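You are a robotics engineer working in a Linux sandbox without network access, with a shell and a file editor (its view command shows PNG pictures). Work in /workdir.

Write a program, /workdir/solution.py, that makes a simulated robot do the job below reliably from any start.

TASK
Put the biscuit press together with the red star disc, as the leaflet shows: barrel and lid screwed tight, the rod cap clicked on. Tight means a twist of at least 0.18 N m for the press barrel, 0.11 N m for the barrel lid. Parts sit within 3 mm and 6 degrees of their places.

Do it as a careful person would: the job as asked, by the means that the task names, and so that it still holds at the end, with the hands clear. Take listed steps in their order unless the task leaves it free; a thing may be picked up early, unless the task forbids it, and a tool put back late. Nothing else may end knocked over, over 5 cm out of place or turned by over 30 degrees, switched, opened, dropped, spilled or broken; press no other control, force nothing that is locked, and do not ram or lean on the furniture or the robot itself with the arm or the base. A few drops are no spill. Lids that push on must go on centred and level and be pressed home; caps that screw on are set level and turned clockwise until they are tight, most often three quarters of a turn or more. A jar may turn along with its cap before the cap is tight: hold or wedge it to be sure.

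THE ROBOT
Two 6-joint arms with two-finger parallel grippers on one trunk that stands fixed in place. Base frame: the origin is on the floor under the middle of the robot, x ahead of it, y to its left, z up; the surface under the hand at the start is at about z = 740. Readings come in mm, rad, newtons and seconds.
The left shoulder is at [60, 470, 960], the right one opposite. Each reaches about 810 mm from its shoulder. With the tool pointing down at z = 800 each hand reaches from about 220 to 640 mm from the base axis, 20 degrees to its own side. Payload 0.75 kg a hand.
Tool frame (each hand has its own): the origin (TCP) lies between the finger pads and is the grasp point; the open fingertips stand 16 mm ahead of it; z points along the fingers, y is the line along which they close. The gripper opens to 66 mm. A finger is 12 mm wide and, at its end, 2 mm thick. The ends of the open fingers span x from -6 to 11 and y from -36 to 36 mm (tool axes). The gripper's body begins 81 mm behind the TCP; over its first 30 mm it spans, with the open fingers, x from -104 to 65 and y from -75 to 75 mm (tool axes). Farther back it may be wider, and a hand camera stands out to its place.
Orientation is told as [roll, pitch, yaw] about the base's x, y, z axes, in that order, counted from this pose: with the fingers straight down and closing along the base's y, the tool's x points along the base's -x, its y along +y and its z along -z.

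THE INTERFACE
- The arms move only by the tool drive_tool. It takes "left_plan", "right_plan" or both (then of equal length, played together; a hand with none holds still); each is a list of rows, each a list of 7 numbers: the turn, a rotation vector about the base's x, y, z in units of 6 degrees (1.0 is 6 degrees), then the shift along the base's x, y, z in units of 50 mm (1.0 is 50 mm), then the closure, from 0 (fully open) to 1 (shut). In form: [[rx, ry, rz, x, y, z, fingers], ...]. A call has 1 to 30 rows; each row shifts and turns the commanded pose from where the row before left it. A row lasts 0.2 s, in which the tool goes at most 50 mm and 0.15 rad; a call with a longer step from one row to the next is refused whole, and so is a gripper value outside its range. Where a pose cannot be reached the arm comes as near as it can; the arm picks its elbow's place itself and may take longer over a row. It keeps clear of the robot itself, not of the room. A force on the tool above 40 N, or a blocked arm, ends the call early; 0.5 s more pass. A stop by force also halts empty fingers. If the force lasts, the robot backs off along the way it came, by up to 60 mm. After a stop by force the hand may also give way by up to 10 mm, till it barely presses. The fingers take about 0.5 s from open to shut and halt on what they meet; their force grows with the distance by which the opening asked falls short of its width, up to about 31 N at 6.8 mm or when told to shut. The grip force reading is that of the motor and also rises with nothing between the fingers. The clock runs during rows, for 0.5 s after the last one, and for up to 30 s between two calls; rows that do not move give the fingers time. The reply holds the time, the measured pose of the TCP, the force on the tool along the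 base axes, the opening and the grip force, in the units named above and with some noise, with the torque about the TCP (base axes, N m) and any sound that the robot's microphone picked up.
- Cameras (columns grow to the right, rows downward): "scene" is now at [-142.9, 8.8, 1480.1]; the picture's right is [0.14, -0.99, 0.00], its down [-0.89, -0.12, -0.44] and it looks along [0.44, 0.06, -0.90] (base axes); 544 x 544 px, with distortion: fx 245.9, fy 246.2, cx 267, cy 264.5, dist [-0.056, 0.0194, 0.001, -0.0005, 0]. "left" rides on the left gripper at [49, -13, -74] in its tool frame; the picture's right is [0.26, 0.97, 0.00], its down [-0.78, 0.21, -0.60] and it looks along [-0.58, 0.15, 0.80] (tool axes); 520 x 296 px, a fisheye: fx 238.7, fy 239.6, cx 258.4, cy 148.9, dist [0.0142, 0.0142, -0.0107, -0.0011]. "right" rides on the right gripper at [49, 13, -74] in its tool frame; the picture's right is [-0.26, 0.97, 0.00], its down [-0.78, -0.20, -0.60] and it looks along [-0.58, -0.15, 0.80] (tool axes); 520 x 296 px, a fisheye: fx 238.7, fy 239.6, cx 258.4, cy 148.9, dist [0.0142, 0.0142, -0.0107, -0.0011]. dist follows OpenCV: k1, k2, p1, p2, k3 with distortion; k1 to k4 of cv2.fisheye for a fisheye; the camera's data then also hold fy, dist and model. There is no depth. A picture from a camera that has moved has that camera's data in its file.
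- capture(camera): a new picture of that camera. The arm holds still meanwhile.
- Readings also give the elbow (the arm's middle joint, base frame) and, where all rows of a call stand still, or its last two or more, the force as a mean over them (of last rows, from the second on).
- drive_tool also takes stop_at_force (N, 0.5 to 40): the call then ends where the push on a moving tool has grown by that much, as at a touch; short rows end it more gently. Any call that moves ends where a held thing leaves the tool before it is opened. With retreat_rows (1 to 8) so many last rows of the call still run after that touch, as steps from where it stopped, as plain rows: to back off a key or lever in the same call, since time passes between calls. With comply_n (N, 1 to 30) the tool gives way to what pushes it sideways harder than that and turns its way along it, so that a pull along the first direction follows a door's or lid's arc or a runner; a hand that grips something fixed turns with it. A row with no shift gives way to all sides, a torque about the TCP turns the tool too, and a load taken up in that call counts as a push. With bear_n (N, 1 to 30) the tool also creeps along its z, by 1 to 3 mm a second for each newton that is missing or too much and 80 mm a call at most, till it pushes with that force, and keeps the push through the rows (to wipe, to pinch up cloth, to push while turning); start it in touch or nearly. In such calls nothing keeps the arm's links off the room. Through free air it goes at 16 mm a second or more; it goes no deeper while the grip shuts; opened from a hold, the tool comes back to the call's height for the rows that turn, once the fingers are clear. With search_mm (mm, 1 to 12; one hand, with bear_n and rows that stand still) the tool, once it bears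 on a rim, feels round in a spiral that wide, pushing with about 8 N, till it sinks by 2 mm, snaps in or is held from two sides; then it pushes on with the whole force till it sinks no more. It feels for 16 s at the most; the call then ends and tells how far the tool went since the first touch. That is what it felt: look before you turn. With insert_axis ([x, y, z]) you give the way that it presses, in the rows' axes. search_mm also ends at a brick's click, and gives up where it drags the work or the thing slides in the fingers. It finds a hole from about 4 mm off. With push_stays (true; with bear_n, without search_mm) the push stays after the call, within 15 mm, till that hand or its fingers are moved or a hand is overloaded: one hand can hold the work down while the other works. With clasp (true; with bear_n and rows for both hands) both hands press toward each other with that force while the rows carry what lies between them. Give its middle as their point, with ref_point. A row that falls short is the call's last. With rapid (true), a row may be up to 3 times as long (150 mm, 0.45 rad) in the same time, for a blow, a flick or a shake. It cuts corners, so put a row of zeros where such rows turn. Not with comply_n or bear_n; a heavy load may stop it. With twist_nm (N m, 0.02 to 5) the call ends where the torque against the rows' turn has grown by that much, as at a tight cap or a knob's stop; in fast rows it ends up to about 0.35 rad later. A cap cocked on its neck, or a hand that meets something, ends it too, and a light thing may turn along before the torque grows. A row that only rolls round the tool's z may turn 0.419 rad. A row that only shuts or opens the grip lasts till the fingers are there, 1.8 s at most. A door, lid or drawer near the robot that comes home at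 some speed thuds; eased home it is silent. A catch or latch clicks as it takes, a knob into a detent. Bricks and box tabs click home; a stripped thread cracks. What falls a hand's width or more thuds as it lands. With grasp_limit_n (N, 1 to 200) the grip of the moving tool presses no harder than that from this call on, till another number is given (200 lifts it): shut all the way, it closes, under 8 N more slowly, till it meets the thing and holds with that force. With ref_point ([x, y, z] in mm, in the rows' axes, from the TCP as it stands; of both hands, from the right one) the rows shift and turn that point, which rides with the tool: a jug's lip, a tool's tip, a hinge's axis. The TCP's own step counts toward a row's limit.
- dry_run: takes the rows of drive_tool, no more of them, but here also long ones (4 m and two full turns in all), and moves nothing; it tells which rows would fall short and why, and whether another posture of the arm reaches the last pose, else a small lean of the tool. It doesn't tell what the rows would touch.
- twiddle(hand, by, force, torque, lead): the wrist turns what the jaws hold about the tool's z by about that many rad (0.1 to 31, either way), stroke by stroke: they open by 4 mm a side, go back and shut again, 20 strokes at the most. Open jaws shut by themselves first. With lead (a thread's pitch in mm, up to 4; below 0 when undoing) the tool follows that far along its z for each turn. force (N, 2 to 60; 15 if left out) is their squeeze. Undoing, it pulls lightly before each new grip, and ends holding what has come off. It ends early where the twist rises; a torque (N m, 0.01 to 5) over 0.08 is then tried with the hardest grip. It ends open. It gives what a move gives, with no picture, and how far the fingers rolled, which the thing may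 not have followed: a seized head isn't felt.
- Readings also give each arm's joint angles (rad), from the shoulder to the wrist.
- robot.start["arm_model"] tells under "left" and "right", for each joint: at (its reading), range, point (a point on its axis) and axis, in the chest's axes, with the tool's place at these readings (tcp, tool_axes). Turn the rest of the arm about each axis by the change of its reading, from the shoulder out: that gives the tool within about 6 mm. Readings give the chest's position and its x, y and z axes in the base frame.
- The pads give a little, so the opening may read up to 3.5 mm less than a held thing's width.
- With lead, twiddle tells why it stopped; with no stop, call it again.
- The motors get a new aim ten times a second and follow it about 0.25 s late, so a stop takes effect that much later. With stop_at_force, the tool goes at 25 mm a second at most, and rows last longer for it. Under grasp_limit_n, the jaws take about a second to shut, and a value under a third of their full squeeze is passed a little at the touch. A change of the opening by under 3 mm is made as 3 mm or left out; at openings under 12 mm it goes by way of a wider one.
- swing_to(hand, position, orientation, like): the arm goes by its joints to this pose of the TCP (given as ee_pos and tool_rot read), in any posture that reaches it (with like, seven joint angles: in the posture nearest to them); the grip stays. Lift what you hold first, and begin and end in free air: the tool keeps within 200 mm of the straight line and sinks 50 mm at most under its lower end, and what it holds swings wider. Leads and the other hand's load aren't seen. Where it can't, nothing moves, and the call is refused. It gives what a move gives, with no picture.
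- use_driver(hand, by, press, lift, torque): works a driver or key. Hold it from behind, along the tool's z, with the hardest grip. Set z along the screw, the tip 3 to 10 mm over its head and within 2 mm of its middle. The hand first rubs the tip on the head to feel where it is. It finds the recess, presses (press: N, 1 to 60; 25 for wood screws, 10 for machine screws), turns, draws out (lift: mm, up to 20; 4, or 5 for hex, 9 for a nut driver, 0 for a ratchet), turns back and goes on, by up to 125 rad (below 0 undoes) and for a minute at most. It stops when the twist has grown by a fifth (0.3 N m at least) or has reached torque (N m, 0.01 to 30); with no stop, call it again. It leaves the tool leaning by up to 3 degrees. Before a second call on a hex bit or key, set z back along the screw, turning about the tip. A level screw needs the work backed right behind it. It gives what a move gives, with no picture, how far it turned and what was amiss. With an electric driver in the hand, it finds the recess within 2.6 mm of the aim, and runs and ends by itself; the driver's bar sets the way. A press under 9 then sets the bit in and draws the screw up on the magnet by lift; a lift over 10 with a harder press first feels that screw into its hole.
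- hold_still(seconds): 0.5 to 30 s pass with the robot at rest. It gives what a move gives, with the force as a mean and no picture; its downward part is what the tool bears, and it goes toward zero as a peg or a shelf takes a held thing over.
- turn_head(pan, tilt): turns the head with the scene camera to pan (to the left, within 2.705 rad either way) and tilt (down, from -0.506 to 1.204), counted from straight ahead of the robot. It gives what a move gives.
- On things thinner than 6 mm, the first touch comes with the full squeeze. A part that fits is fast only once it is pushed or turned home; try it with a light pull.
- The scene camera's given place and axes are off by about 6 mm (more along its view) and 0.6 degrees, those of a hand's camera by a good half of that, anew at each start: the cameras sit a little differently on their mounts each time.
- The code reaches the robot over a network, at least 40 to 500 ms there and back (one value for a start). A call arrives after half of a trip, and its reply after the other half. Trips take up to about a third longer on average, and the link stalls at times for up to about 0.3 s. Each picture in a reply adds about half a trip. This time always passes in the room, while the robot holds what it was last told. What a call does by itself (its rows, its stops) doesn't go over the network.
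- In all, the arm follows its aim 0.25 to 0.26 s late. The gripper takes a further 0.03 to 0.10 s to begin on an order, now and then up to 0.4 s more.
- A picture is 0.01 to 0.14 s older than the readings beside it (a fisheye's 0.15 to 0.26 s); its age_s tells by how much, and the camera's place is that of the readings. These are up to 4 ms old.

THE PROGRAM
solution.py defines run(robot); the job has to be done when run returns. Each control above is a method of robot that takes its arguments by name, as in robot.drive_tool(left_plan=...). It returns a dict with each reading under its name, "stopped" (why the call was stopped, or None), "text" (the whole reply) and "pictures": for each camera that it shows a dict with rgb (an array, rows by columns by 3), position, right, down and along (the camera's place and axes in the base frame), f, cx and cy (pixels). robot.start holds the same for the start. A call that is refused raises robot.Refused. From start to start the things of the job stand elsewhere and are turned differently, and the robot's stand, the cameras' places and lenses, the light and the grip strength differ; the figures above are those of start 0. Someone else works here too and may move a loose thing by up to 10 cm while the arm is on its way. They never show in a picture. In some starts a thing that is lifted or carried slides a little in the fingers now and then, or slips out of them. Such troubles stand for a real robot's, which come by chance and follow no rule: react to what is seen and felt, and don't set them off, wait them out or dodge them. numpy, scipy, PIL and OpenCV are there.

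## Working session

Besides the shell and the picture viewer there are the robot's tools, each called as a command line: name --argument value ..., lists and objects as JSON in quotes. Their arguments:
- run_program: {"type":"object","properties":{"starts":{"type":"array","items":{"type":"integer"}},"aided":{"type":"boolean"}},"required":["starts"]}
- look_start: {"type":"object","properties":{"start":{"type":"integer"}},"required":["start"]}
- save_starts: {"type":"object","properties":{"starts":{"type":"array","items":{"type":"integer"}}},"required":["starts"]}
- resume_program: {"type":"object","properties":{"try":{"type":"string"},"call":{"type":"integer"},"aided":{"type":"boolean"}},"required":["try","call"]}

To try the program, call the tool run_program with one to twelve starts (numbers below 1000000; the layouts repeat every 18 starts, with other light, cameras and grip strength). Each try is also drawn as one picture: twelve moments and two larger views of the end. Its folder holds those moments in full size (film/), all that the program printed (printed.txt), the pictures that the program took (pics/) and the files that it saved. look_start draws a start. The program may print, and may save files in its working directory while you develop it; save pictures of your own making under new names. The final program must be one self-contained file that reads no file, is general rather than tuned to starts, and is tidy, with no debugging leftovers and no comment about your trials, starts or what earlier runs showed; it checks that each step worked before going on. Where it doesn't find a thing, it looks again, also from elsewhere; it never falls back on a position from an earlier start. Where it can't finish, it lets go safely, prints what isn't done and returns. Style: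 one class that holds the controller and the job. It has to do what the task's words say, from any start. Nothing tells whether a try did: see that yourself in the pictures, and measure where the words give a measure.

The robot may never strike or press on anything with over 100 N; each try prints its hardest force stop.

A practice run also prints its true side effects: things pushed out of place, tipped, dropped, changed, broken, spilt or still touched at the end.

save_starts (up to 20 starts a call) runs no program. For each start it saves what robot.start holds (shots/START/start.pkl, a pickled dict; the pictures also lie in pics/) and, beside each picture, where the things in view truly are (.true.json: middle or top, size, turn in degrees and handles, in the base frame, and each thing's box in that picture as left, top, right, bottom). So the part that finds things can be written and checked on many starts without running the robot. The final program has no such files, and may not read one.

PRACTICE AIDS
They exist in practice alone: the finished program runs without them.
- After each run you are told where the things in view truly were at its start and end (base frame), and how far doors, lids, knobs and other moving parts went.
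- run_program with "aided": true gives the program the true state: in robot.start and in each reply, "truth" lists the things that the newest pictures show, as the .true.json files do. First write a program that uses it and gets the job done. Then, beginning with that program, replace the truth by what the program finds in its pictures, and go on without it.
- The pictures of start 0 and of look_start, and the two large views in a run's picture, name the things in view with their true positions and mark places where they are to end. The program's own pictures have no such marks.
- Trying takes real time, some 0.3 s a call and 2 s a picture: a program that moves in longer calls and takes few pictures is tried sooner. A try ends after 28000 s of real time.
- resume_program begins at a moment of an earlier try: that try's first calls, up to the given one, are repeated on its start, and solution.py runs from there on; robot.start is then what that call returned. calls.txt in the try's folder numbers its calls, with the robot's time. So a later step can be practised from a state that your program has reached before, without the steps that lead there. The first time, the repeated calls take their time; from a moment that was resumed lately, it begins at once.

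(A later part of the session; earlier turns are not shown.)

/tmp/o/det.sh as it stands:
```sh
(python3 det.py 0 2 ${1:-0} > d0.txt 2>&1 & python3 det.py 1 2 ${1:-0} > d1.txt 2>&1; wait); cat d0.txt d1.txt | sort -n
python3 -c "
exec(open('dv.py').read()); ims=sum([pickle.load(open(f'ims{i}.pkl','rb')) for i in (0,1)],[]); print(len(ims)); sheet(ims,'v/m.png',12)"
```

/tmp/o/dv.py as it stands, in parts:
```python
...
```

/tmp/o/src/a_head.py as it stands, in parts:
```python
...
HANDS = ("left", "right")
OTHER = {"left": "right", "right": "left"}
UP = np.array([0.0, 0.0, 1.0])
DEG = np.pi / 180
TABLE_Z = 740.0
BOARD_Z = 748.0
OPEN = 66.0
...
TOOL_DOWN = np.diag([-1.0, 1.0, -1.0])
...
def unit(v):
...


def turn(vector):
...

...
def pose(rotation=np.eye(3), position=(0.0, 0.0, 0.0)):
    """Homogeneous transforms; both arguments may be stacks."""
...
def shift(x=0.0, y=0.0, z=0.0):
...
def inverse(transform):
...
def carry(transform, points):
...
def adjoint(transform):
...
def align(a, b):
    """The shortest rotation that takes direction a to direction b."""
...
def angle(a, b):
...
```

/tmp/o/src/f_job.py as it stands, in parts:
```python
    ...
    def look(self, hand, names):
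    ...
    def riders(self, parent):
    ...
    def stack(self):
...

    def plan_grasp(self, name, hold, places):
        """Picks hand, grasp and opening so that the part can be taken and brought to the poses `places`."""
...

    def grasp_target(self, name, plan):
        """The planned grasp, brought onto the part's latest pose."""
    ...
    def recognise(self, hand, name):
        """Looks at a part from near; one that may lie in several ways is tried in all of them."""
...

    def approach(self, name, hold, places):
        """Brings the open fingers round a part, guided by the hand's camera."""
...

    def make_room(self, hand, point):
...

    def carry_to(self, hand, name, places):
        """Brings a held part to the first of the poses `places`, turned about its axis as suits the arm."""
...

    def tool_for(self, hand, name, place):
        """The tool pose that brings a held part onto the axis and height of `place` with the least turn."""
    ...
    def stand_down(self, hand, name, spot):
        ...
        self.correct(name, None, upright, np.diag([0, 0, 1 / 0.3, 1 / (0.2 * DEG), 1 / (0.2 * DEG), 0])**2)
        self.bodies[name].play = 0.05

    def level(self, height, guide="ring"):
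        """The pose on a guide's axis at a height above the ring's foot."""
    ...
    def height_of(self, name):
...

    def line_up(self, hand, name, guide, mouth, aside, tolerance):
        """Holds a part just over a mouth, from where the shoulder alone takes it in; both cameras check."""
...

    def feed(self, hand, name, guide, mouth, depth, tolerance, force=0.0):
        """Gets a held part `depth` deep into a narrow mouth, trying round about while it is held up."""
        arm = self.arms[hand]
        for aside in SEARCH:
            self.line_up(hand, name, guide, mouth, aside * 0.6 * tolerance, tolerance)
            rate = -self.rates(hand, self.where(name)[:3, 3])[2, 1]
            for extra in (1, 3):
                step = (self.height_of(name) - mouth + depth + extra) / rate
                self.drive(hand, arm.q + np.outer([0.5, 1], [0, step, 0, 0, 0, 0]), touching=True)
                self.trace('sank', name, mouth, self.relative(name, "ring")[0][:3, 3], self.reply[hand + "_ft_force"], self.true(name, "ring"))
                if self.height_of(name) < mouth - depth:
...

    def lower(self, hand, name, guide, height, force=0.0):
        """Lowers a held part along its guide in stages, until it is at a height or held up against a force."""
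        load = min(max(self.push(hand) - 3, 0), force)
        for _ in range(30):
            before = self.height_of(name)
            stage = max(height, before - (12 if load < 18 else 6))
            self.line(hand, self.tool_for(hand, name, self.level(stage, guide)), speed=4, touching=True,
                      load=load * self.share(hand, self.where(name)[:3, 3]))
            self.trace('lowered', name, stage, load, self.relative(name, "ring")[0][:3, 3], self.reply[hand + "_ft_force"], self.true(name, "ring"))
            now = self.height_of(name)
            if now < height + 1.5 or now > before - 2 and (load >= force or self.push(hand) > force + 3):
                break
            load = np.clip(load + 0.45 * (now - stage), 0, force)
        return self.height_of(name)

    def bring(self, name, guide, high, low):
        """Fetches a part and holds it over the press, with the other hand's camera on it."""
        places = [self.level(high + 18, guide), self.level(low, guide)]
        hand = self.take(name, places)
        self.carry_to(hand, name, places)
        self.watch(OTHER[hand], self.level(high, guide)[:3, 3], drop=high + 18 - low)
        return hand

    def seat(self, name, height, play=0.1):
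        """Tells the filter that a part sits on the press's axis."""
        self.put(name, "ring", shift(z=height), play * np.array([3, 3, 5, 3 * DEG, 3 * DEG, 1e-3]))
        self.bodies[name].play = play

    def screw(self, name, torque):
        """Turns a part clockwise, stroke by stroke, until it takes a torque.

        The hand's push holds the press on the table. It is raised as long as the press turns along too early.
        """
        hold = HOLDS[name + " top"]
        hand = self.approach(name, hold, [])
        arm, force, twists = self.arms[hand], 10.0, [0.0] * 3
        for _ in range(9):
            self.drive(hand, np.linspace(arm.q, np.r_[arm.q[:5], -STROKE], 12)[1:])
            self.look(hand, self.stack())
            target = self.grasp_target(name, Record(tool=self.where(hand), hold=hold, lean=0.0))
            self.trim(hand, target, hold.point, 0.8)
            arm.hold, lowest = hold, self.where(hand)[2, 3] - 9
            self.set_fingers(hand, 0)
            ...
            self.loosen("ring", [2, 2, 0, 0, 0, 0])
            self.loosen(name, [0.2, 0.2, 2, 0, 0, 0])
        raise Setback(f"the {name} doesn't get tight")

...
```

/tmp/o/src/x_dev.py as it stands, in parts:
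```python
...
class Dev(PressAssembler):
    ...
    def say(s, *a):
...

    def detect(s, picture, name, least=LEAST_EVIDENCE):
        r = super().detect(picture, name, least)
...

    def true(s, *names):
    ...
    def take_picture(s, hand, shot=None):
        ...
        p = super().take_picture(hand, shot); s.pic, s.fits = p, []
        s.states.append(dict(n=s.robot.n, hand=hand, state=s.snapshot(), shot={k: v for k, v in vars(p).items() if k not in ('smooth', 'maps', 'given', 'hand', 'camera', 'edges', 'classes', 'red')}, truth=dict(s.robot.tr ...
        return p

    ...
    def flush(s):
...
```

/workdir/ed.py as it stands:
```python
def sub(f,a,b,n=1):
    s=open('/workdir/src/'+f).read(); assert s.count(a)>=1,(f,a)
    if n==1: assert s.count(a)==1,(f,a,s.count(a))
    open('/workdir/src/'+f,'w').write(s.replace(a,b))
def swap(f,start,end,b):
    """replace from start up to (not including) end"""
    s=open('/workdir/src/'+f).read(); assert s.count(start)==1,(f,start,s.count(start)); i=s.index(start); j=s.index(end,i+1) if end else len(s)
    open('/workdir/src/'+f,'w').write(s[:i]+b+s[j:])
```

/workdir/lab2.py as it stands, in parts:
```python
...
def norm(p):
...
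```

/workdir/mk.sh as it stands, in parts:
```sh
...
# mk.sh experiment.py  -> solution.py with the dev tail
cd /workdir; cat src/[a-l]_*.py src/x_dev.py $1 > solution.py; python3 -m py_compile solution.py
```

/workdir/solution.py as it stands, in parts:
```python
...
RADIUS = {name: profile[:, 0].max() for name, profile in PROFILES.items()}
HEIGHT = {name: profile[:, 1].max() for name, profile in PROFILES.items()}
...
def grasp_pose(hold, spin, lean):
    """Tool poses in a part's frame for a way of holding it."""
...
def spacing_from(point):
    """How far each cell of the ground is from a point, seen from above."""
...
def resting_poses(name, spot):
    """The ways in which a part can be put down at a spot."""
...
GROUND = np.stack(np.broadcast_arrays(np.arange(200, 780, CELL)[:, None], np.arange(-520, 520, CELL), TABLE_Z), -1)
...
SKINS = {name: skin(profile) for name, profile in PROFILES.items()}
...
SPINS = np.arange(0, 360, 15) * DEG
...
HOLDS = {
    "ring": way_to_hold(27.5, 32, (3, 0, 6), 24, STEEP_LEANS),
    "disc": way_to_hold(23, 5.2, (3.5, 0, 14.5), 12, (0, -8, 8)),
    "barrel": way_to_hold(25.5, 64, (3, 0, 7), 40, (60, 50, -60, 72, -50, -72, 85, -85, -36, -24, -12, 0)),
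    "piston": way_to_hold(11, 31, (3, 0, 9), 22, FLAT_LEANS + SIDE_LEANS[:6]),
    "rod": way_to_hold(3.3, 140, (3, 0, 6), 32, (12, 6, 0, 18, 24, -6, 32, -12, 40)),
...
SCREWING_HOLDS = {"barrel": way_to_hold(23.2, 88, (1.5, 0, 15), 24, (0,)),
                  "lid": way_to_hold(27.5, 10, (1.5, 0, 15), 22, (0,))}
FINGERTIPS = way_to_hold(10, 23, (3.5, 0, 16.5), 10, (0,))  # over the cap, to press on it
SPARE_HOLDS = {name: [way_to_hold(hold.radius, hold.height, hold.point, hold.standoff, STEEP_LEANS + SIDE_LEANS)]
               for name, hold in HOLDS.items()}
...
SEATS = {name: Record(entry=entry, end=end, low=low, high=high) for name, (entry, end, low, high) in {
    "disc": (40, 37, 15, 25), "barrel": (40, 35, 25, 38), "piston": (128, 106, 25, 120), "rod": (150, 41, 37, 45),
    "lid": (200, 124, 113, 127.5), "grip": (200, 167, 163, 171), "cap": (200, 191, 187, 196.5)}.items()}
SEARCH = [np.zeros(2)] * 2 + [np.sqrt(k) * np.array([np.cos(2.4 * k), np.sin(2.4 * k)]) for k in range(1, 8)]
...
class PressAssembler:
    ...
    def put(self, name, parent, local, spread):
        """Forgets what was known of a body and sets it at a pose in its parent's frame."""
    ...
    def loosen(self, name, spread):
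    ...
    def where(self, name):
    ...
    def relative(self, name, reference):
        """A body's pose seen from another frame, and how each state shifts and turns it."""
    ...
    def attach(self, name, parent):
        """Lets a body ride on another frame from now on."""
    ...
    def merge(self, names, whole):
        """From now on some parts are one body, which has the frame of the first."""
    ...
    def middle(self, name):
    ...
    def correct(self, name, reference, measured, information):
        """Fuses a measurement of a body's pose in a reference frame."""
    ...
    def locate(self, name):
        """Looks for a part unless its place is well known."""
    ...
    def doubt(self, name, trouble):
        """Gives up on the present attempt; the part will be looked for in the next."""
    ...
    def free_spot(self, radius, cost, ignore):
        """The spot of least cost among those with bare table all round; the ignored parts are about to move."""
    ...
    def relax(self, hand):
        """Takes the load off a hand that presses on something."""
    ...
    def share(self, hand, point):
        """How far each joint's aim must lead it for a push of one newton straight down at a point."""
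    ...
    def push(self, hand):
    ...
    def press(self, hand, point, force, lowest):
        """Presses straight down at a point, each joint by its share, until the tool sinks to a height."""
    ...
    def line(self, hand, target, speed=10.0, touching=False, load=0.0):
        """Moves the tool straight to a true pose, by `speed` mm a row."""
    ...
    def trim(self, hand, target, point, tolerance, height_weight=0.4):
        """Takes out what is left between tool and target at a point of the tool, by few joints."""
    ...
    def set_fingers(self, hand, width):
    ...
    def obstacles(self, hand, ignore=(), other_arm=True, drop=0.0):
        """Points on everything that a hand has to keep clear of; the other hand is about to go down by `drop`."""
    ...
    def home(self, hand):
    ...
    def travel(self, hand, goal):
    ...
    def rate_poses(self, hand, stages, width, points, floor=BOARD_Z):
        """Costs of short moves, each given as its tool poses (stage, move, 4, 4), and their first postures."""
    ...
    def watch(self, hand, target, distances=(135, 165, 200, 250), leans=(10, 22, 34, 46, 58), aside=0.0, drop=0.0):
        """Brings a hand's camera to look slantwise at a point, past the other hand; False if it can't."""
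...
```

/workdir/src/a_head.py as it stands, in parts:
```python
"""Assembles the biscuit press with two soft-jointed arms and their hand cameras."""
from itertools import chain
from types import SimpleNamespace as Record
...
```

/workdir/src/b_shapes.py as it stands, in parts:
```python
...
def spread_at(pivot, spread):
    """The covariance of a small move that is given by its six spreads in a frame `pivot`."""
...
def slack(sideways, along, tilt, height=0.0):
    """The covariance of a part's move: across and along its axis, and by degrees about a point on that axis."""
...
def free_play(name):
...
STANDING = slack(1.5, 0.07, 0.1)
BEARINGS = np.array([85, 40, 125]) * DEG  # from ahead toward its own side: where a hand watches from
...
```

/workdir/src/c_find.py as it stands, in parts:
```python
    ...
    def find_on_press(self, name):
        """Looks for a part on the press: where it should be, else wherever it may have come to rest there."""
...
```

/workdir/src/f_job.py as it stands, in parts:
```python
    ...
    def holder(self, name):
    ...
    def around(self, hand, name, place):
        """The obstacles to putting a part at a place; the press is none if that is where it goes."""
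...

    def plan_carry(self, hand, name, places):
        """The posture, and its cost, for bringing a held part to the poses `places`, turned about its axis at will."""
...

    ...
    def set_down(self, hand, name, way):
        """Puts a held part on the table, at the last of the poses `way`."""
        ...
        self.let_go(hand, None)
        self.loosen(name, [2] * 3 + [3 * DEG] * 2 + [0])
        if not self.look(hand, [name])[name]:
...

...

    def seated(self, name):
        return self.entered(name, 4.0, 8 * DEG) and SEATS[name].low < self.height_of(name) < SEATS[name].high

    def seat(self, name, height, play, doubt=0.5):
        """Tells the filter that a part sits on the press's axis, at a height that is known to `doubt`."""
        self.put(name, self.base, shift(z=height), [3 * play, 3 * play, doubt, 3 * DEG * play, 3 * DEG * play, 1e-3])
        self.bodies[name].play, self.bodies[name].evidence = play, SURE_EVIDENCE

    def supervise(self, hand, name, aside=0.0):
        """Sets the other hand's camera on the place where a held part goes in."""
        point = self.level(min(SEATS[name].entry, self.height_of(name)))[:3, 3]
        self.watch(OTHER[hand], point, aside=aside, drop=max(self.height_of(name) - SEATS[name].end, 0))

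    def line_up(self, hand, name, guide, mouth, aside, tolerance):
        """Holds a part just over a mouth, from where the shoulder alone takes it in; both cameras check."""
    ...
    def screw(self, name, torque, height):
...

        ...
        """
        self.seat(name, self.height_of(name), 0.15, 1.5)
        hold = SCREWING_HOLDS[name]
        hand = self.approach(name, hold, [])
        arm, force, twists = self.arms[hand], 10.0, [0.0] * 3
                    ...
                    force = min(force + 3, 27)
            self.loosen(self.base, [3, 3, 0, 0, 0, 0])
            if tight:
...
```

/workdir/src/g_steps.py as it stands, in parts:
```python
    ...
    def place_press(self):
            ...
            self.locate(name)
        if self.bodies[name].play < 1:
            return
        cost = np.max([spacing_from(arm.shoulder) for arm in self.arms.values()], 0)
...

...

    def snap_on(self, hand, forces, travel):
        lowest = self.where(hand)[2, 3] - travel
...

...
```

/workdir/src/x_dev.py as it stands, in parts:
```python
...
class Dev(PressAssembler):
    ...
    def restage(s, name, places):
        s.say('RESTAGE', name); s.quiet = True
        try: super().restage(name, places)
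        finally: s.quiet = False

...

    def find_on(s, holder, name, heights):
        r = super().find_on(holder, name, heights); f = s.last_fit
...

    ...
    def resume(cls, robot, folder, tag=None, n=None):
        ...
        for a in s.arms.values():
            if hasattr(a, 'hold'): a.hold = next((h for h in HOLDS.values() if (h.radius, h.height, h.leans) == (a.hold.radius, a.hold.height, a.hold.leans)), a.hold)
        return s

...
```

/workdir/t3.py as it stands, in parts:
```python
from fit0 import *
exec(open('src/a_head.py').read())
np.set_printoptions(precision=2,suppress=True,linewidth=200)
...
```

```bash
cd /workdir && python3 - <<'E'
from ed import *
swap('f_job.py','    def plan_grasp(','    def plan_carry(','''    def plan_grasp(self, name, holds, places, part=None):
        """Picks hand, hold and opening so that the part can be taken and brought to the poses `places`."""
        part = self.where(name) if part is None else part
        floor = min(BOARD_Z, carry(part, SKINS[name])[:, 2].min())
        options = []
        for hand, (rank, hold) in product(HANDS, enumerate(holds)):
            if self.riders(hand) not in ([], [name]):
                continue
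            spin, lean = (grid.ravel() for grid in np.meshgrid(SPINS, np.array(hold.leans) * DEG))
            grasps = grasp_pose(hold, spin, lean)
            cost = 0.4 * np.arange(len(hold.leans)) + (4 if name == "rod" else 0.5) * rank
            if len(places):
                stages = np.array([place @ grasps for place in places])
                there = self.rate_poses(hand, stages, 2 * hold.radius + 10, self.around(hand, name, places[-1]),
                                        TABLE_Z - 3)[1]
                cost += there.reshape(len(hold.leans), -1).min(1)
            cost = np.repeat(cost, len(SPINS))
            stages = np.array([part @ grasps @ shift(z=-back) for back in (hold.standoff + 30, hold.standoff, 0)])
            points = self.obstacles(hand, [name], other_arm=False)
            for width, penalty in ((min(OPEN, 2 * hold.radius + 20), 0), (2 * hold.radius + 9, 1.5)):
                q, here = self.rate_poses(hand, stages, width, points, floor)
                best = (cost + here).argmin()
                options.append(Record(cost=(cost + here)[best] + penalty, hand=hand, q=q[best], width=width,
                                      tool=part @ grasps[best], lean=lean[best], hold=hold))
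        return min(options, key=lambda option: option.cost)

''')
sub('a_head.py','from itertools import chain','from itertools import chain, product')
swap('f_job.py','    def approach(','    def carry_to(','''    def approach(self, name, holds, places):
        """Brings the open fingers round a part, guided by the hand's camera."""
        for _ in range(4):
            plan = self.plan_grasp(name, holds, places)
            if not np.isfinite(plan.cost):
                raise RuntimeError(f"the {name} can't be taken as it lies")
            hand, hold, before = plan.hand, plan.hold, self.where(name)
            self.make_room(hand, plan.tool[:3, 3])
            self.set_fingers(hand, OPEN)
            self.travel(hand, plan.q)
            if not self.recognise(hand, name, afresh=True):
                self.doubt(name, "isn't where it was seen")
            now = self.where(name)
            if np.linalg.norm((now - before)[:3, 3]) < 20 and angle(now[:3, 2], before[:3, 2]) < 9 * DEG:
                break
        else:
            self.doubt(name, "doesn't lie still")
        self.line(hand, self.grasp_target(name, plan) @ shift(z=-hold.standoff))
        if not self.recognise(hand, name):
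            self.line(hand, self.where(hand) @ shift(z=-30))
            self.doubt(name, "isn't where it was seen")
        self.set_fingers(hand, plan.width)
        target = self.grasp_target(name, plan)
        self.trim(hand, target @ shift(z=-hold.standoff), hold.point, 1.5)
        self.line(hand, target @ shift(z=-1), speed=5)
        self.recognise(hand, name)
        self.trim(hand, self.grasp_target(name, plan), hold.point, 0.7, 1.1 if hold.point[2] > 13 else 0.7)
        self.arms[hand].hold = hold
        return hand

    def grip(self, hand, name):
        """Shuts the fingers on a part, which they draw to their middle. It can still slide and swivel there."""
        body, hold = self.bodies[name], self.arms[hand].hold
        self.attach(name, hand)
        self.set_fingers(hand, 0)
        self.check_hold(hand, name)
        self.loosen(name, slack(1, 0.7, 2, hold.height))
        centre = carry(body.local, hold.height * UP[None])[0] * (1, 0, 1)
        axis = body.local[:3, 2]
        pinched = pose(align(axis, unit(axis * (1, 0, 1))) @ body.local[:3, :3], centre) @ shift(z=-hold.height)
        closing = pinched[1, :3]
        rows = np.array([np.r_[closing, 0, 0, 0] / 0.5, np.r_[0, 0, 0, np.cross(UP, closing)] / (1 * DEG)])
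        rows = rows @ adjoint(shift(z=-hold.height))
        self.correct(name, hand, pinched, rows.T @ rows)
        body.play = spread_at(inverse(body.local) @ shift(*hold.point), [1, 0.2, 1.3, 0.4 * DEG, 2 * DEG, 0.4 * DEG])

    def check_hold(self, hand, name):
        """Ends the attempt if the fingers' opening says that they don't hold the part; it is taken to have fallen."""
        if abs(self.arms[hand].width - 2 * self.arms[hand].hold.radius + 1.5) > 3.5:
            self.let_go(hand, None, back=25)
            if self.bodies[name].parent is None:
                part = self.where(name)
                self.bodies[name].local = shift(z=min(0, BOARD_Z - carry(part, SKINS[name])[:, 2].min())) @ part
            self.doubt(name, "isn't between the fingers")

    def let_go(self, hand, parent, back=45.0, opening=10.0):
        """Opens a little and draws the fingers back."""
        self.relax(hand)
        for name in self.riders(hand):
            self.attach(name, parent)
            self.bodies[name].play = free_play(name)
            self.loosen(name, slack(1, 1, 1))
        self.set_fingers(hand, self.arms[hand].width + opening)
        self.line(hand, self.where(hand) @ shift(z=-back), speed=6)

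    def lift(self, hand, name):
        """Grips a part and lifts it clear of what it lies on or in, unless it is on its way into the press."""
        on_press = name in self.riders(self.base)
        self.grip(hand, name)
        if not self.entered(name):
            rise = SEATS[name].entry + 15 - self.height_of(name) if on_press else 45 if name == "rod" else 30
            self.line(hand, shift(z=rise) @ self.where(hand), speed=6)
            self.check_hold(hand, name)
        self.look(hand, [name])
        return hand

    def take(self, name, places):
        """Gets a part into a hand in such a way that it can be brought to the poses `places`."""
        for _ in range(3):
            hand = self.holder(name)
            if hand is None:
                self.locate(name)
                if np.isfinite(self.plan_grasp(name, HOLDS[name], places).cost):
                    hand = self.lift(self.approach(name, HOLDS[name], places), name)
            if hand is not None:
                self.check_hold(hand, name)
                if (any(self.arms[hand].hold is hold for hold in HOLDS[name])
                        and np.isfinite(self.plan_carry(hand, name, places).cost)):
                    return hand
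            self.restage(name, places)
        raise RuntimeError(f"the {name} can't be taken in a way that suits")

    def restage(self, name, places):
        """Takes a part in any way, and puts it down at a spot from which it can be brought to `places`."""
        hand, options = self.holder(name), []
        cost = 0.2 * spacing_from(self.middle(name)) + 3 * np.maximum(330 - GROUND[..., 0], 0)
        cost += 3 * np.maximum(170 - spacing_from(self.middle(self.base)), 0) * (name != self.base)
        for arm in self.arms.values():
            spot = self.free_spot(np.hypot(RADIUS[name], HEIGHT[name] / 2),
                                  cost + np.abs(spacing_from(arm.shoulder) - 380), [name])
            for rest in resting_poses(name, spot):
                way = [shift(z=35) @ rest, rest]
                onward = self.plan_grasp(name, HOLDS[name], places, rest).cost + 2 * (rest[2, 2] < 0.5)
                if np.isfinite(onward):
                    plan = self.plan_carry(hand, name, way) if hand else self.plan_grasp(name, SPARE_HOLDS[name], way)
                    options.append((onward + plan.cost, way))
        cost, way = min(options, key=lambda option: option[0], default=(np.inf, None))
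        if not np.isfinite(cost):
            self.doubt(name, "can't be moved as it lies")
        self.set_down(hand or self.lift(self.approach(name, SPARE_HOLDS[name], way), name), name, way)

''')
sub('f_job.py','''self.loosen(name, [2] * 3 + [3 * DEG] * 2 + [0])''','''self.loosen(name, slack(2, 2, 3))''')
swap('f_job.py','    def seated(','    def line_up(','''    def seated(self, name):
        seat = SEATS[name]
        return self.entered(name, 4.0, seat.lean) and seat.low < self.height_of(name) < seat.high

    def way_in(self, name):
        return [self.level(SEATS[name].entry + 18), self.level(SEATS[name].end)]

    def supervise(self, hand, name, bearing):
        """Sets the other hand's camera on the place where a held part goes in."""
        point = self.level(min(SEATS[name].entry, self.height_of(name)))[:3, 3]
        side = np.sign(self.arms[OTHER[hand]].shoulder[1])
        self.watch(OTHER[hand], point, side * bearing, 25, drop=max(self.height_of(name) - SEATS[name].end, 0))

''')
swap('f_job.py','    def feed(','            rate = -self.rates','''    def feed(self, hand, name, guide, mouth, depth, tolerance, force=0.0):
        """Gets a held part `depth` deep into a narrow mouth, trying round about while it is held up."""
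        arm = self.arms[hand]
        if self.height_of(name) < mouth - depth - 1:
            return
        for count, aside in enumerate(SEARCH):
            if count % 2:
                self.supervise(hand, name, BEARINGS[count // 2 % 3])
            self.line_up(hand, name, guide, mouth, aside * tolerance, tolerance)
''')
swap('f_job.py','    def lower(','    def screw(','''    def lower(self, hand, name, guide, height, force=0.0):
        """Lowers a held part along its guide in stages, until it is at a height or held up against a force."""
        load, step = min(max(self.push(hand) - 3, 0), force), 12
        for _ in range(40):
            self.check_hold(hand, name)
            before = self.height_of(name)
            if before < height + 1.5:
                break
            stage = max(height, before - step)
            stopped = self.line(hand, self.tool_for(hand, name, self.level(stage, guide)), speed=4, touching=True,
                                load=load * self.share(hand, self.where(name)[:3, 3]))
            self.trace('lowered', name, stage, load, self.relative(name, self.base)[0][:3, 3], self.reply[hand + "_ft_force"], self.true(name, "ring"))
            now = self.height_of(name)
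            if stopped or now > before - 1.5 and (load >= force or self.push(hand) > force):
                break
            load = np.clip(load + 0.45 * (now - stage), 0, force)
            step = 12 if self.push(hand) < 19 else 6

    def bring(self, name):
        """Fetches a part and holds it over the press, seen from two sides by the other hand; None if it sits already."""
        hand = self.holder(name)
        if hand is None or not self.entered(name):
            self.place_press()
        if hand is None:
            self.locate(name)
            if self.seated(name):
                return None
        places = self.way_in(name)
        hand = self.take(name, places)
        if not self.entered(name):
            self.carry_to(hand, name, places)
        self.supervise(hand, name, BEARINGS[1])
        self.look(OTHER[hand], [*self.stack(), name])
        self.supervise(hand, name, BEARINGS[2])
        return hand

    def release(self, hand, name, height, **how):
        """Lets go of a part on the press, and checks that it comes to sit at about a height.

        One that is held up well above its place is drawn back instead.
        """
        seat = SEATS[name]
        if name not in ("disc", "piston") and self.holder(name) and self.height_of(name) > seat.high + 2:
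            self.relax(hand)
            self.line(hand, shift(z=seat.entry + 12 - self.height_of(name)) @ self.where(hand), speed=4)
            raise RuntimeError(f"the {name} is held up")
        self.let_go(hand, self.base, **how)
        self.put(name, self.base, shift(z=height), seat.play)
        self.locate(name)
        self.look(OTHER[hand], self.stack())
        self.trace('confirm', name, height, self.relative(name, self.base)[0][:3, 3], angle(self.relative(name, self.base)[0][:3, 2], UP) / DEG)
        if not self.seated(name):
            raise RuntimeError(f"the {name} doesn't sit right")

''')
sub('f_job.py','''        self.seat(name, self.height_of(name), 0.15, 1.5)
        hold = SCREWING_HOLDS[name]
        hand = self.approach(name, hold, [])''','''        self.seat(name, shift(z=self.height_of(name)), 1.5)
        hold = SCREWING_HOLDS[name]
        hand = self.approach(name, [hold], [])''')
sub('f_job.py','''            arm.hold, lowest = hold, self.where(hand)[2, 3] - 9''','''            lowest = self.where(hand)[2, 3] - 9''')
sub('f_job.py','''self.loosen(self.base, [3, 3, 0, 0, 0, 0])''','''self.loosen(self.base, slack(3, 0, 0))''')
sub('f_job.py','''self.loosen(name, [0.2, 0.2, 2, 0, 0, 0])''','''self.loosen(name, slack(0.2, 2, 0))''')
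# ---- steps
sub('g_steps.py','''        if self.bodies[name].play < 1:
''','''        if self.base_placed:
''')
swap('g_steps.py','        self.bodies[name].play = 0.05','    def snap_on(','''        self.bodies[name].play, self.base_placed = STANDING, True

    def fit_disc(self):
        """The disc is let fall from just inside the ring's mouth, with the fingertips clear of the rim."""
        if "disc" in self.riders("ring") and self.height_of("disc") < 32 and not self.seated("disc"):
            self.right_disc()
        elif hand := self.bring("disc"):
            self.feed(hand, "disc", None, 40, 1.2, 0.8)
            self.trim(hand, self.tool_for(hand, "disc", self.level(38.7)), self.arms[hand].hold.point, 0.7, 1.2)
            self.release(hand, "disc", 20, opening=8)
        self.seat("disc", shift(z=20), 0.3)

    def right_disc(self):
        """Tips a disc that stands aslant in the ring, with the fingertips on its high side."""
        aslant = self.where("disc")[:3, 2]
        spot = self.level(28)[:3, 3] - 12 * unit(aslant * (1, 1, 0))
        spins = turn((np.arctan2(-aslant[0], aslant[1]) + np.array([0, np.pi]))[:, None] * UP)
        tools = pose(spins @ TOOL_DOWN, spot) @ shift(*-FINGERTIPS.point)
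        hand = "left" if spot[1] > 0 else "right"
        q, cost = self.rate_poses(hand, (shift(z=45) @ tools)[None], 0, self.obstacles(hand, other_arm=False))
        self.make_room(hand, spot)
        self.travel(hand, q[cost.argmin()])
        self.look(hand, ["ring"])
        tool = tools[cost.argmin()]
        tool[:3, 3] += self.level(28)[:3, 3] - 12 * unit(aslant * (1, 1, 0)) - spot
        self.set_fingers(hand, 0)
        self.line(hand, shift(z=20) @ tool)
        self.trim(hand, shift(z=20) @ tool, FINGERTIPS.point, 1.2)
        self.line(hand, shift(z=1) @ tool, speed=2.5, touching=True)
        self.relax(hand)
        self.line(hand, shift(z=22) @ tool, speed=5)
        self.release(hand, "disc", 20, back=25, opening=OPEN)

    def fit_barrel(self):
        if hand := self.bring("barrel"):
            self.feed(hand, "barrel", None, 40, 3, 0.8)
            self.lower(hand, "barrel", None, 33)
            self.release(hand, "barrel", 35)
        self.screw("barrel", 0.28, 28)
        self.merge(["ring", "disc", "barrel"], "open press")

    def fit_piston(self):
        """The piston is a push fit. It is started here, and the rod pushes it home."""
        if hand := self.bring("piston"):
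            self.feed(hand, "piston", None, 128, 6, 0.7, 28)
            self.lower(hand, "piston", None, 111, 28)
            self.release(hand, "piston", self.height_of("piston"), opening=6)

    def fit_rod(self):
        if "rod" not in self.bodies:
            self.locate("racked rod")
            hand = self.approach("racked rod", HOLDS["rod"][:1], self.way_in("rod"))
            self.put("socket", None, self.where("racked rod"), STANDING)
            self.merge(["racked rod"], "rod")
            self.lift(hand, "rod")
        if hand := self.bring("rod"):
            self.feed(hand, "rod", "piston", self.height_of("piston") + 38, 7, 1.0, 12)
            self.lower(hand, "rod", None, 31, 28)
            self.seat("piston", shift(z=np.clip(self.height_of("rod") - 13, 28, self.height_of("piston"))), 0.5)
            self.release(hand, "rod", 41)
        del self.bodies["piston"]

    def fit_lid(self):
        """The lid's hole passes the rod's tip and then its shoulder before the lid meets the barrel."""
        if hand := self.bring("lid"):
            self.feed(hand, "lid", "rod", 187, 7, 0.8)
            self.lower(hand, "lid", "rod", 159)
            self.feed(hand, "lid", "rod", 153, 7, 0.6)
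            self.lower(hand, "lid", None, 133)
            self.feed(hand, "lid", None, 128, 2.5, 0.8)
            self.lower(hand, "lid", None, 121)
            self.release(hand, "lid", 124, back=70)
        self.screw("lid", 0.2, 116)
        self.merge(["open press", "lid"], "closed press")
        self.put("rod", self.base, shift(z=41), slack(0.3, 1, 0.2), slack(0.1, 0.4, 0.06))

    def fit_grip(self):
        if hand := self.bring("grip"):
            self.feed(hand, "grip", "rod", 200, 6, 0.6, 10)
            self.lower(hand, "grip", "rod", 165, 10)
            self.release(hand, "grip", 167)
        self.merge(["rod", "grip"], "plunger")
        self.snapped = False

    def fit_cap(self):
        """The cap is pressed on as it is held; if the fingers slide before it snaps, their tips press on its top."""
        if hand := self.bring("cap"):
            self.feed(hand, "cap", "plunger", 200, 4, 0.5)
            self.lower(hand, "cap", "plunger", 191)
            self.snap_on(hand, (10, 15, 20), 4)
            self.release(hand, "cap", 192)
        if not self.snapped:
            self.seat("cap", shift(z=192.5), 1)
            hand = self.approach("cap", [FINGERTIPS], [])
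            self.set_fingers(hand, 0)
            self.line(hand, shift(z=-9) @ self.where(hand), speed=2, touching=True)
            self.snap_on(hand, (12, 18, 24, 29, 33), 7)
            self.release(hand, "cap", 192, opening=OPEN)
        if not self.snapped:
            raise RuntimeError("the cap wasn't heard to click")

''')
# ---- dev
swap('x_dev.py','    def find_on(s','    def detect(s','''    def find_on_press(s, name):
        r = super().find_on_press(name); f = s.last_fit
        if f is not None: s.fits.append((name, r, f, np.zeros(6)))
        s.flush(); return r

    def plan_grasp(s, name, holds, places, part=None):
        p = super().plan_grasp(name, holds, places, part)
        if getattr(s, 'loud', 0): s.say('plan', name, p.hand, f'cost {p.cost:.1f} lean {p.lean / DEG:.0f} h {p.hold.height} w {p.width}', p.q)
        return p

    def approach(s, *a):
        s.loud = True
        try: return super().approach(*a)
        finally: s.loud = False

    def grip(s, hand, name):
        d = s.relative(name, hand)[0]; hold = s.arms[hand].hold
        s.say('grip', name, 'at', carry(d, hold.height * UP[None])[0] - hold.point, 'axis', d[:3, 2] / DEG)
        try: super().grip(hand, name)
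        finally: s.say('   width', s.arms[hand].width, s.reply[hand + '_grasp_force'])

''')
sub('x_dev.py','''        s.say('RESTAGE', name); s.quiet = True
        try: super().restage(name, places)
        finally: s.quiet = False''','''        s.say('RESTAGE', name); super().restage(name, places)''')
sub('x_dev.py','''            if hasattr(a, 'hold'): a.hold = next((h for h in HOLDS.values() if''','''            if getattr(a, 'hold', None): a.hold = next((h for h in sum(HOLDS.values(), []) if''')
sub('x_dev.py',"""'edges', 'classes', 'red')""","""'edges', 'classes', 'red', 'filtered')""")
E
./mk.sh e7.py; python3 -m pyflakes solution.py 2>/dev/null | head; cp d0.txt d0.old; cp d1.txt d1.old; time bash det.sh 2>&1 | cut -c1-260
```

```text
0 leaflet [ 0. -4.] 0.9 0.81/62 0.47/38 0.71/154 0.57/75 | disc2 0.52 7,0 | blue2 0.59 8,0 | yell2 0.58 6,1 | barr3 0.55 6,-1 | lid3 0.75 6,1 | ring MISSING | pist2 0.70 6,-5 | rack5 0.59 6,0 | grip2 0.49 6,4 | cap2 0.61 6,3 21
1 leaflet [3. 5.] 1.9 0.81/51 0.49/40 0.66/89 0.40/66 | disc2 0.47 6,1 | blue2 0.53 5,0 | yell2 0.43 5,1 | barr2 0.56 4,2 | lid MISSING | ring3 0.61 2,0 | pist2 0.60 3,-0 | rack5 0.63 1,0 | grip5 0.55 3,7 | cap5 0.57 2,1 15
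2 | disc2 0.44 16,1 | blue2 0.49 13,0 | yell5 0.39 13,0 | barr2 0.47 13,2 | lid5 0.81 22,3 | ring3 0.43 17,0 | pist2 0.58 14,-7 | rack5 0.64 24,0 | grip5 0.61 21,4 | cap5 0.44 17,-4 24
3 leaflet [1. 9.] 0.8 0.78/62 0.56/54 0.74/103 0.55/115 | disc2 0.55 8,1 | blue2 0.54 8,1 | yell2 0.62 6,1 | barr3 0.51 11,-1 | lid5 0.80 9,1 | ring5 0.58 6,0 | pist2 0.75 6,0 | rack5 0.63 11,0 | grip MISSING | cap5 0.58 9,3 28
4 leaflet [29. -2.] -1.1 0.47/43 0.77/38 0.42/75 0.66/74 | disc2 0.46 10,1 | blue2 0.50 10,0 | yell5 0.42 12,1 | barr2 0.46 19,6 | lid3 0.59 18,1 | ring3 0.54 14,0 | pist2 0.53 13,1 | rack5 0.58 23,0 | grip5 0.46 17,-2 | cap5 0.50 20,2 20
5 leaflet [ 2. -5.] -1.1 0.53/42 0.82/55 0.50/82 0.69/77 | disc2 0.46 9,2 | blue2 0.51 3,0 | yell2 0.35 2,2 | barr2 0.49 1,3 | lid5 0.85 4,1 | ring3 0.53 3,0 | pist2 0.64 2,2 | rack5 0.63 4,0 | grip5 0.62 4,2 | cap5 0.62 4,2 15
6 leaflet [ 19. -11.] -2.2 - 0.82/69 0.78/32 0.65/105 | disc2 0.53 11,0 | blue2 0.53 12,1 | yell2 0.38 13,2 | barr2 0.45 12,2 | lid3 0.78 10,1 | ring2 0.62 8,0 | pist2 0.73 14,3 | rack5 0.73 13,0 | grip5 0.74 13,4 | cap5 0.50 14,4 20
7 leaflet [ 5. -5.] -1.0 0.77/43 0.67/53 0.73/112 0.62/66 | disc2 0.57 11,0 | blue2 0.56 12,1 | yell2 0.64 9,1 | barr2 0.53 11,0 | lid3 0.74 8,-1 | ring5 0.54 9,0 | pist2 0.64 8,3 | rack5 0.74 9,0 | grip5 0.55 9,-1 | cap5 0.56 10,2 15
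8 leaflet [4. 8.] 0.1 0.77/58 0.55/49 0.66/125 0.59/101 | disc2 0.49 10,0 | blue2 0.55 12,1 | yell2 0.53 7,1 | barr3 0.37 12,-4 | lid3 0.72 7,2 | ring2 0.44 6,0 | pist2 0.60 8,4 | rack5 0.70 1,0 | grip5 0.67 2,6 | cap2 0.42 6,5 19
9 leaflet [-3.  7.] 1.4 0.81/61 0.49/46 0.72/85 0.30/69 | disc2 0.55 7,0 | blue2 0.49 9,0 | yell2 0.53 6,1 | barr2 0.55 7,1 | lid5 0.85 3,2 | ring2 0.70 5,0 | pist2 0.67 9,-2 | rack5 0.70 1,0 | grip5 0.63 3,10 | cap5 0.55 2,3 13
10 leaflet [18.  3.] -2.8 0.62/50 0.58/49 0.57/93 0.43/68 | disc2 0.46 8,1 | blue2 0.50 9,0 | yell2 0.39 7,3 | barr2 0.43 6,1 | lid5 0.79 9,3 | ring MISSING | pist2 0.53 8,-3 | rack5 0.68 7,0 | grip5 0.44 10,-3 | cap5 0.57 7,1 22
11 leaflet [-3. -3.] -2.2 0.52/51 0.79/64 0.48/103 0.66/97 | disc2 0.59 7,1 | blue2 0.55 8,1 | yell2 0.57 6,1 | barr2 0.50 6,1 | lid3 0.47 4,1 | ring5 0.53 3,0 | pist2 0.60 6,1 | rack5 0.65 8,0 | grip5 0.66 6,8 | cap5 0.30 7,94!! 23
12 leaflet [-2.  8.] 1.9 0.83/64 0.62/54 0.78/119 0.64/111 | disc2 0.53 9,0 | blue2 0.62 11,1 | yell2 0.59 7,0 | barr2 0.54 9,1 | lid3 0.80 7,1 | ring2 0.74 3,0 | pist3 0.71 12,1 | rack5 0.67 6,0 | grip5 0.59 6,4 | cap2 0.42 3,3 20
13 leaflet [-1. -9.] -1.0 0.66/55 0.83/54 0.58/84 0.73/66 | disc2 0.49 6,1 | blue2 0.52 5,1 | yell2 0.52 7,1 | barr2 0.31 7,3 | lid5 0.89 10,0 | ring3 0.56 8,0 | pist2 0.68 11,-5 | rack5 0.65 10,0 | grip5 0.59 9,2 | cap5 0.32 10,5 25
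14 leaflet [0. 0.] 0.1 0.83/59 0.51/43 0.79/78 0.55/80 | disc2 0.50 4,1 | blue2 0.58 4,1 | yell2 0.57 3,1 | barr2 0.40 1,-1 | lid5 0.77 4,1 | ring5 0.59 2,0 | pist2 0.71 1,1 | rack5 0.60 2,0 | grip2 0.44 5,6 | cap5 0.51 6,1 22
15 leaflet [-2.  4.] -0.0 0.64/50 0.82/55 0.59/106 0.66/71 | disc2 0.49 5,1 | blue2 0.48 4,1 | yell2 0.48 3,1 | barr2 0.49 5,-2 | lid3 0.73 12,0 | ring3 0.69 2,0 | pist2 0.65 9,-0 | rack5 0.73 4,0 | grip5 0.64 4,8 | cap5 0.57 4,4 16
16 leaflet [ 2. -8.] -0.4 0.83/52 0.58/51 0.79/112 0.49/68 | disc2 0.54 7,0 | blue2 0.60 6,1 | yell2 0.67 8,1 | barr2 0.35 7,-3 | lid3 0.77 8,1 | ring5 0.61 6,0 | pist2 0.74 6,1 | rack5 0.70 8,0 | grip2 0.53 8,1 | cap5 0.61 8,5 15
17 leaflet [ 4. -2.] 0.1 0.79/51 0.64/55 0.73/110 0.61/66 | disc2 0.49 6,1 | blue2 0.54 7,1 | yell2 0.60 6,1 | barr2 0.50 7,5 | lid5 0.81 5,2 | ring2 0.54 4,0 | pist2 0.62 8,-2 | rack5 0.68 4,0 | grip6 0.65 4,3 | cap5 0.62 5,4 20
1
real	3m4.879s
user	5m48.233s
sys	0m2.386s
```

```bash
cd /workdir && ls && wc -l src/*.py && cat det.sh && cat mk.sh
```

```text
__pycache__
base.py
calls.py
cam11.pkl
crops.py
d0.old
d0.txt
d1.old
d1.txt
dbg.py
dbg2.py
det.py
det.sh
dv.py
e1.py
e2.py
e3.py
e4.py
e5.py
e6.py
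e7.py
ed.py
events.py
fing.py
fing2.py
fit0.py
ims0.pkl
ims1.pkl
kin2.py
lab.pkl
lab.py
lab2.py
lg.sh
mk.sh
mont.py
obs11.pkl
off.py
old
pics
plans.py
q1.py
q2.py
replay.py
runs
sc.py
shots
show.py
solution.py
src
start0
stiff.py
t1.py
t2.py
t3.py
t4.py
t5.py
t6.py
t7.py
t8.py
t9.py
tab.py
trims.py
trims2.py
trims3.py
v
vis0.py
zoom.py
   156 src/a_head.py
   376 src/b_shapes.py
   329 src/c_est.py
   264 src/c_find.py
   154 src/d_motion.py
   135 src/e_plan.py
   376 src/f_job.py
   163 src/g_steps.py
   138 src/x_dev.py
  2091 total
(python3 det.py 0 2 ${1:-0} > d0.txt 2>&1 & python3 det.py 1 2 ${1:-0} > d1.txt 2>&1; wait); cat d0.txt d1.txt | sort -n
python3 -c "
exec(open('dv.py').read()); ims=sum([pickle.load(open(f'ims{i}.pkl','rb')) for i in (0,1)],[]); print(len(ims)); sheet(ims,'v/m.png',12)"
#!/bin/bash
# mk.sh experiment.py  -> solution.py with the dev tail
cd /workdir; cat src/[a-l]_*.py src/x_dev.py $1 > solution.py; python3 -m py_compile solution.py
```

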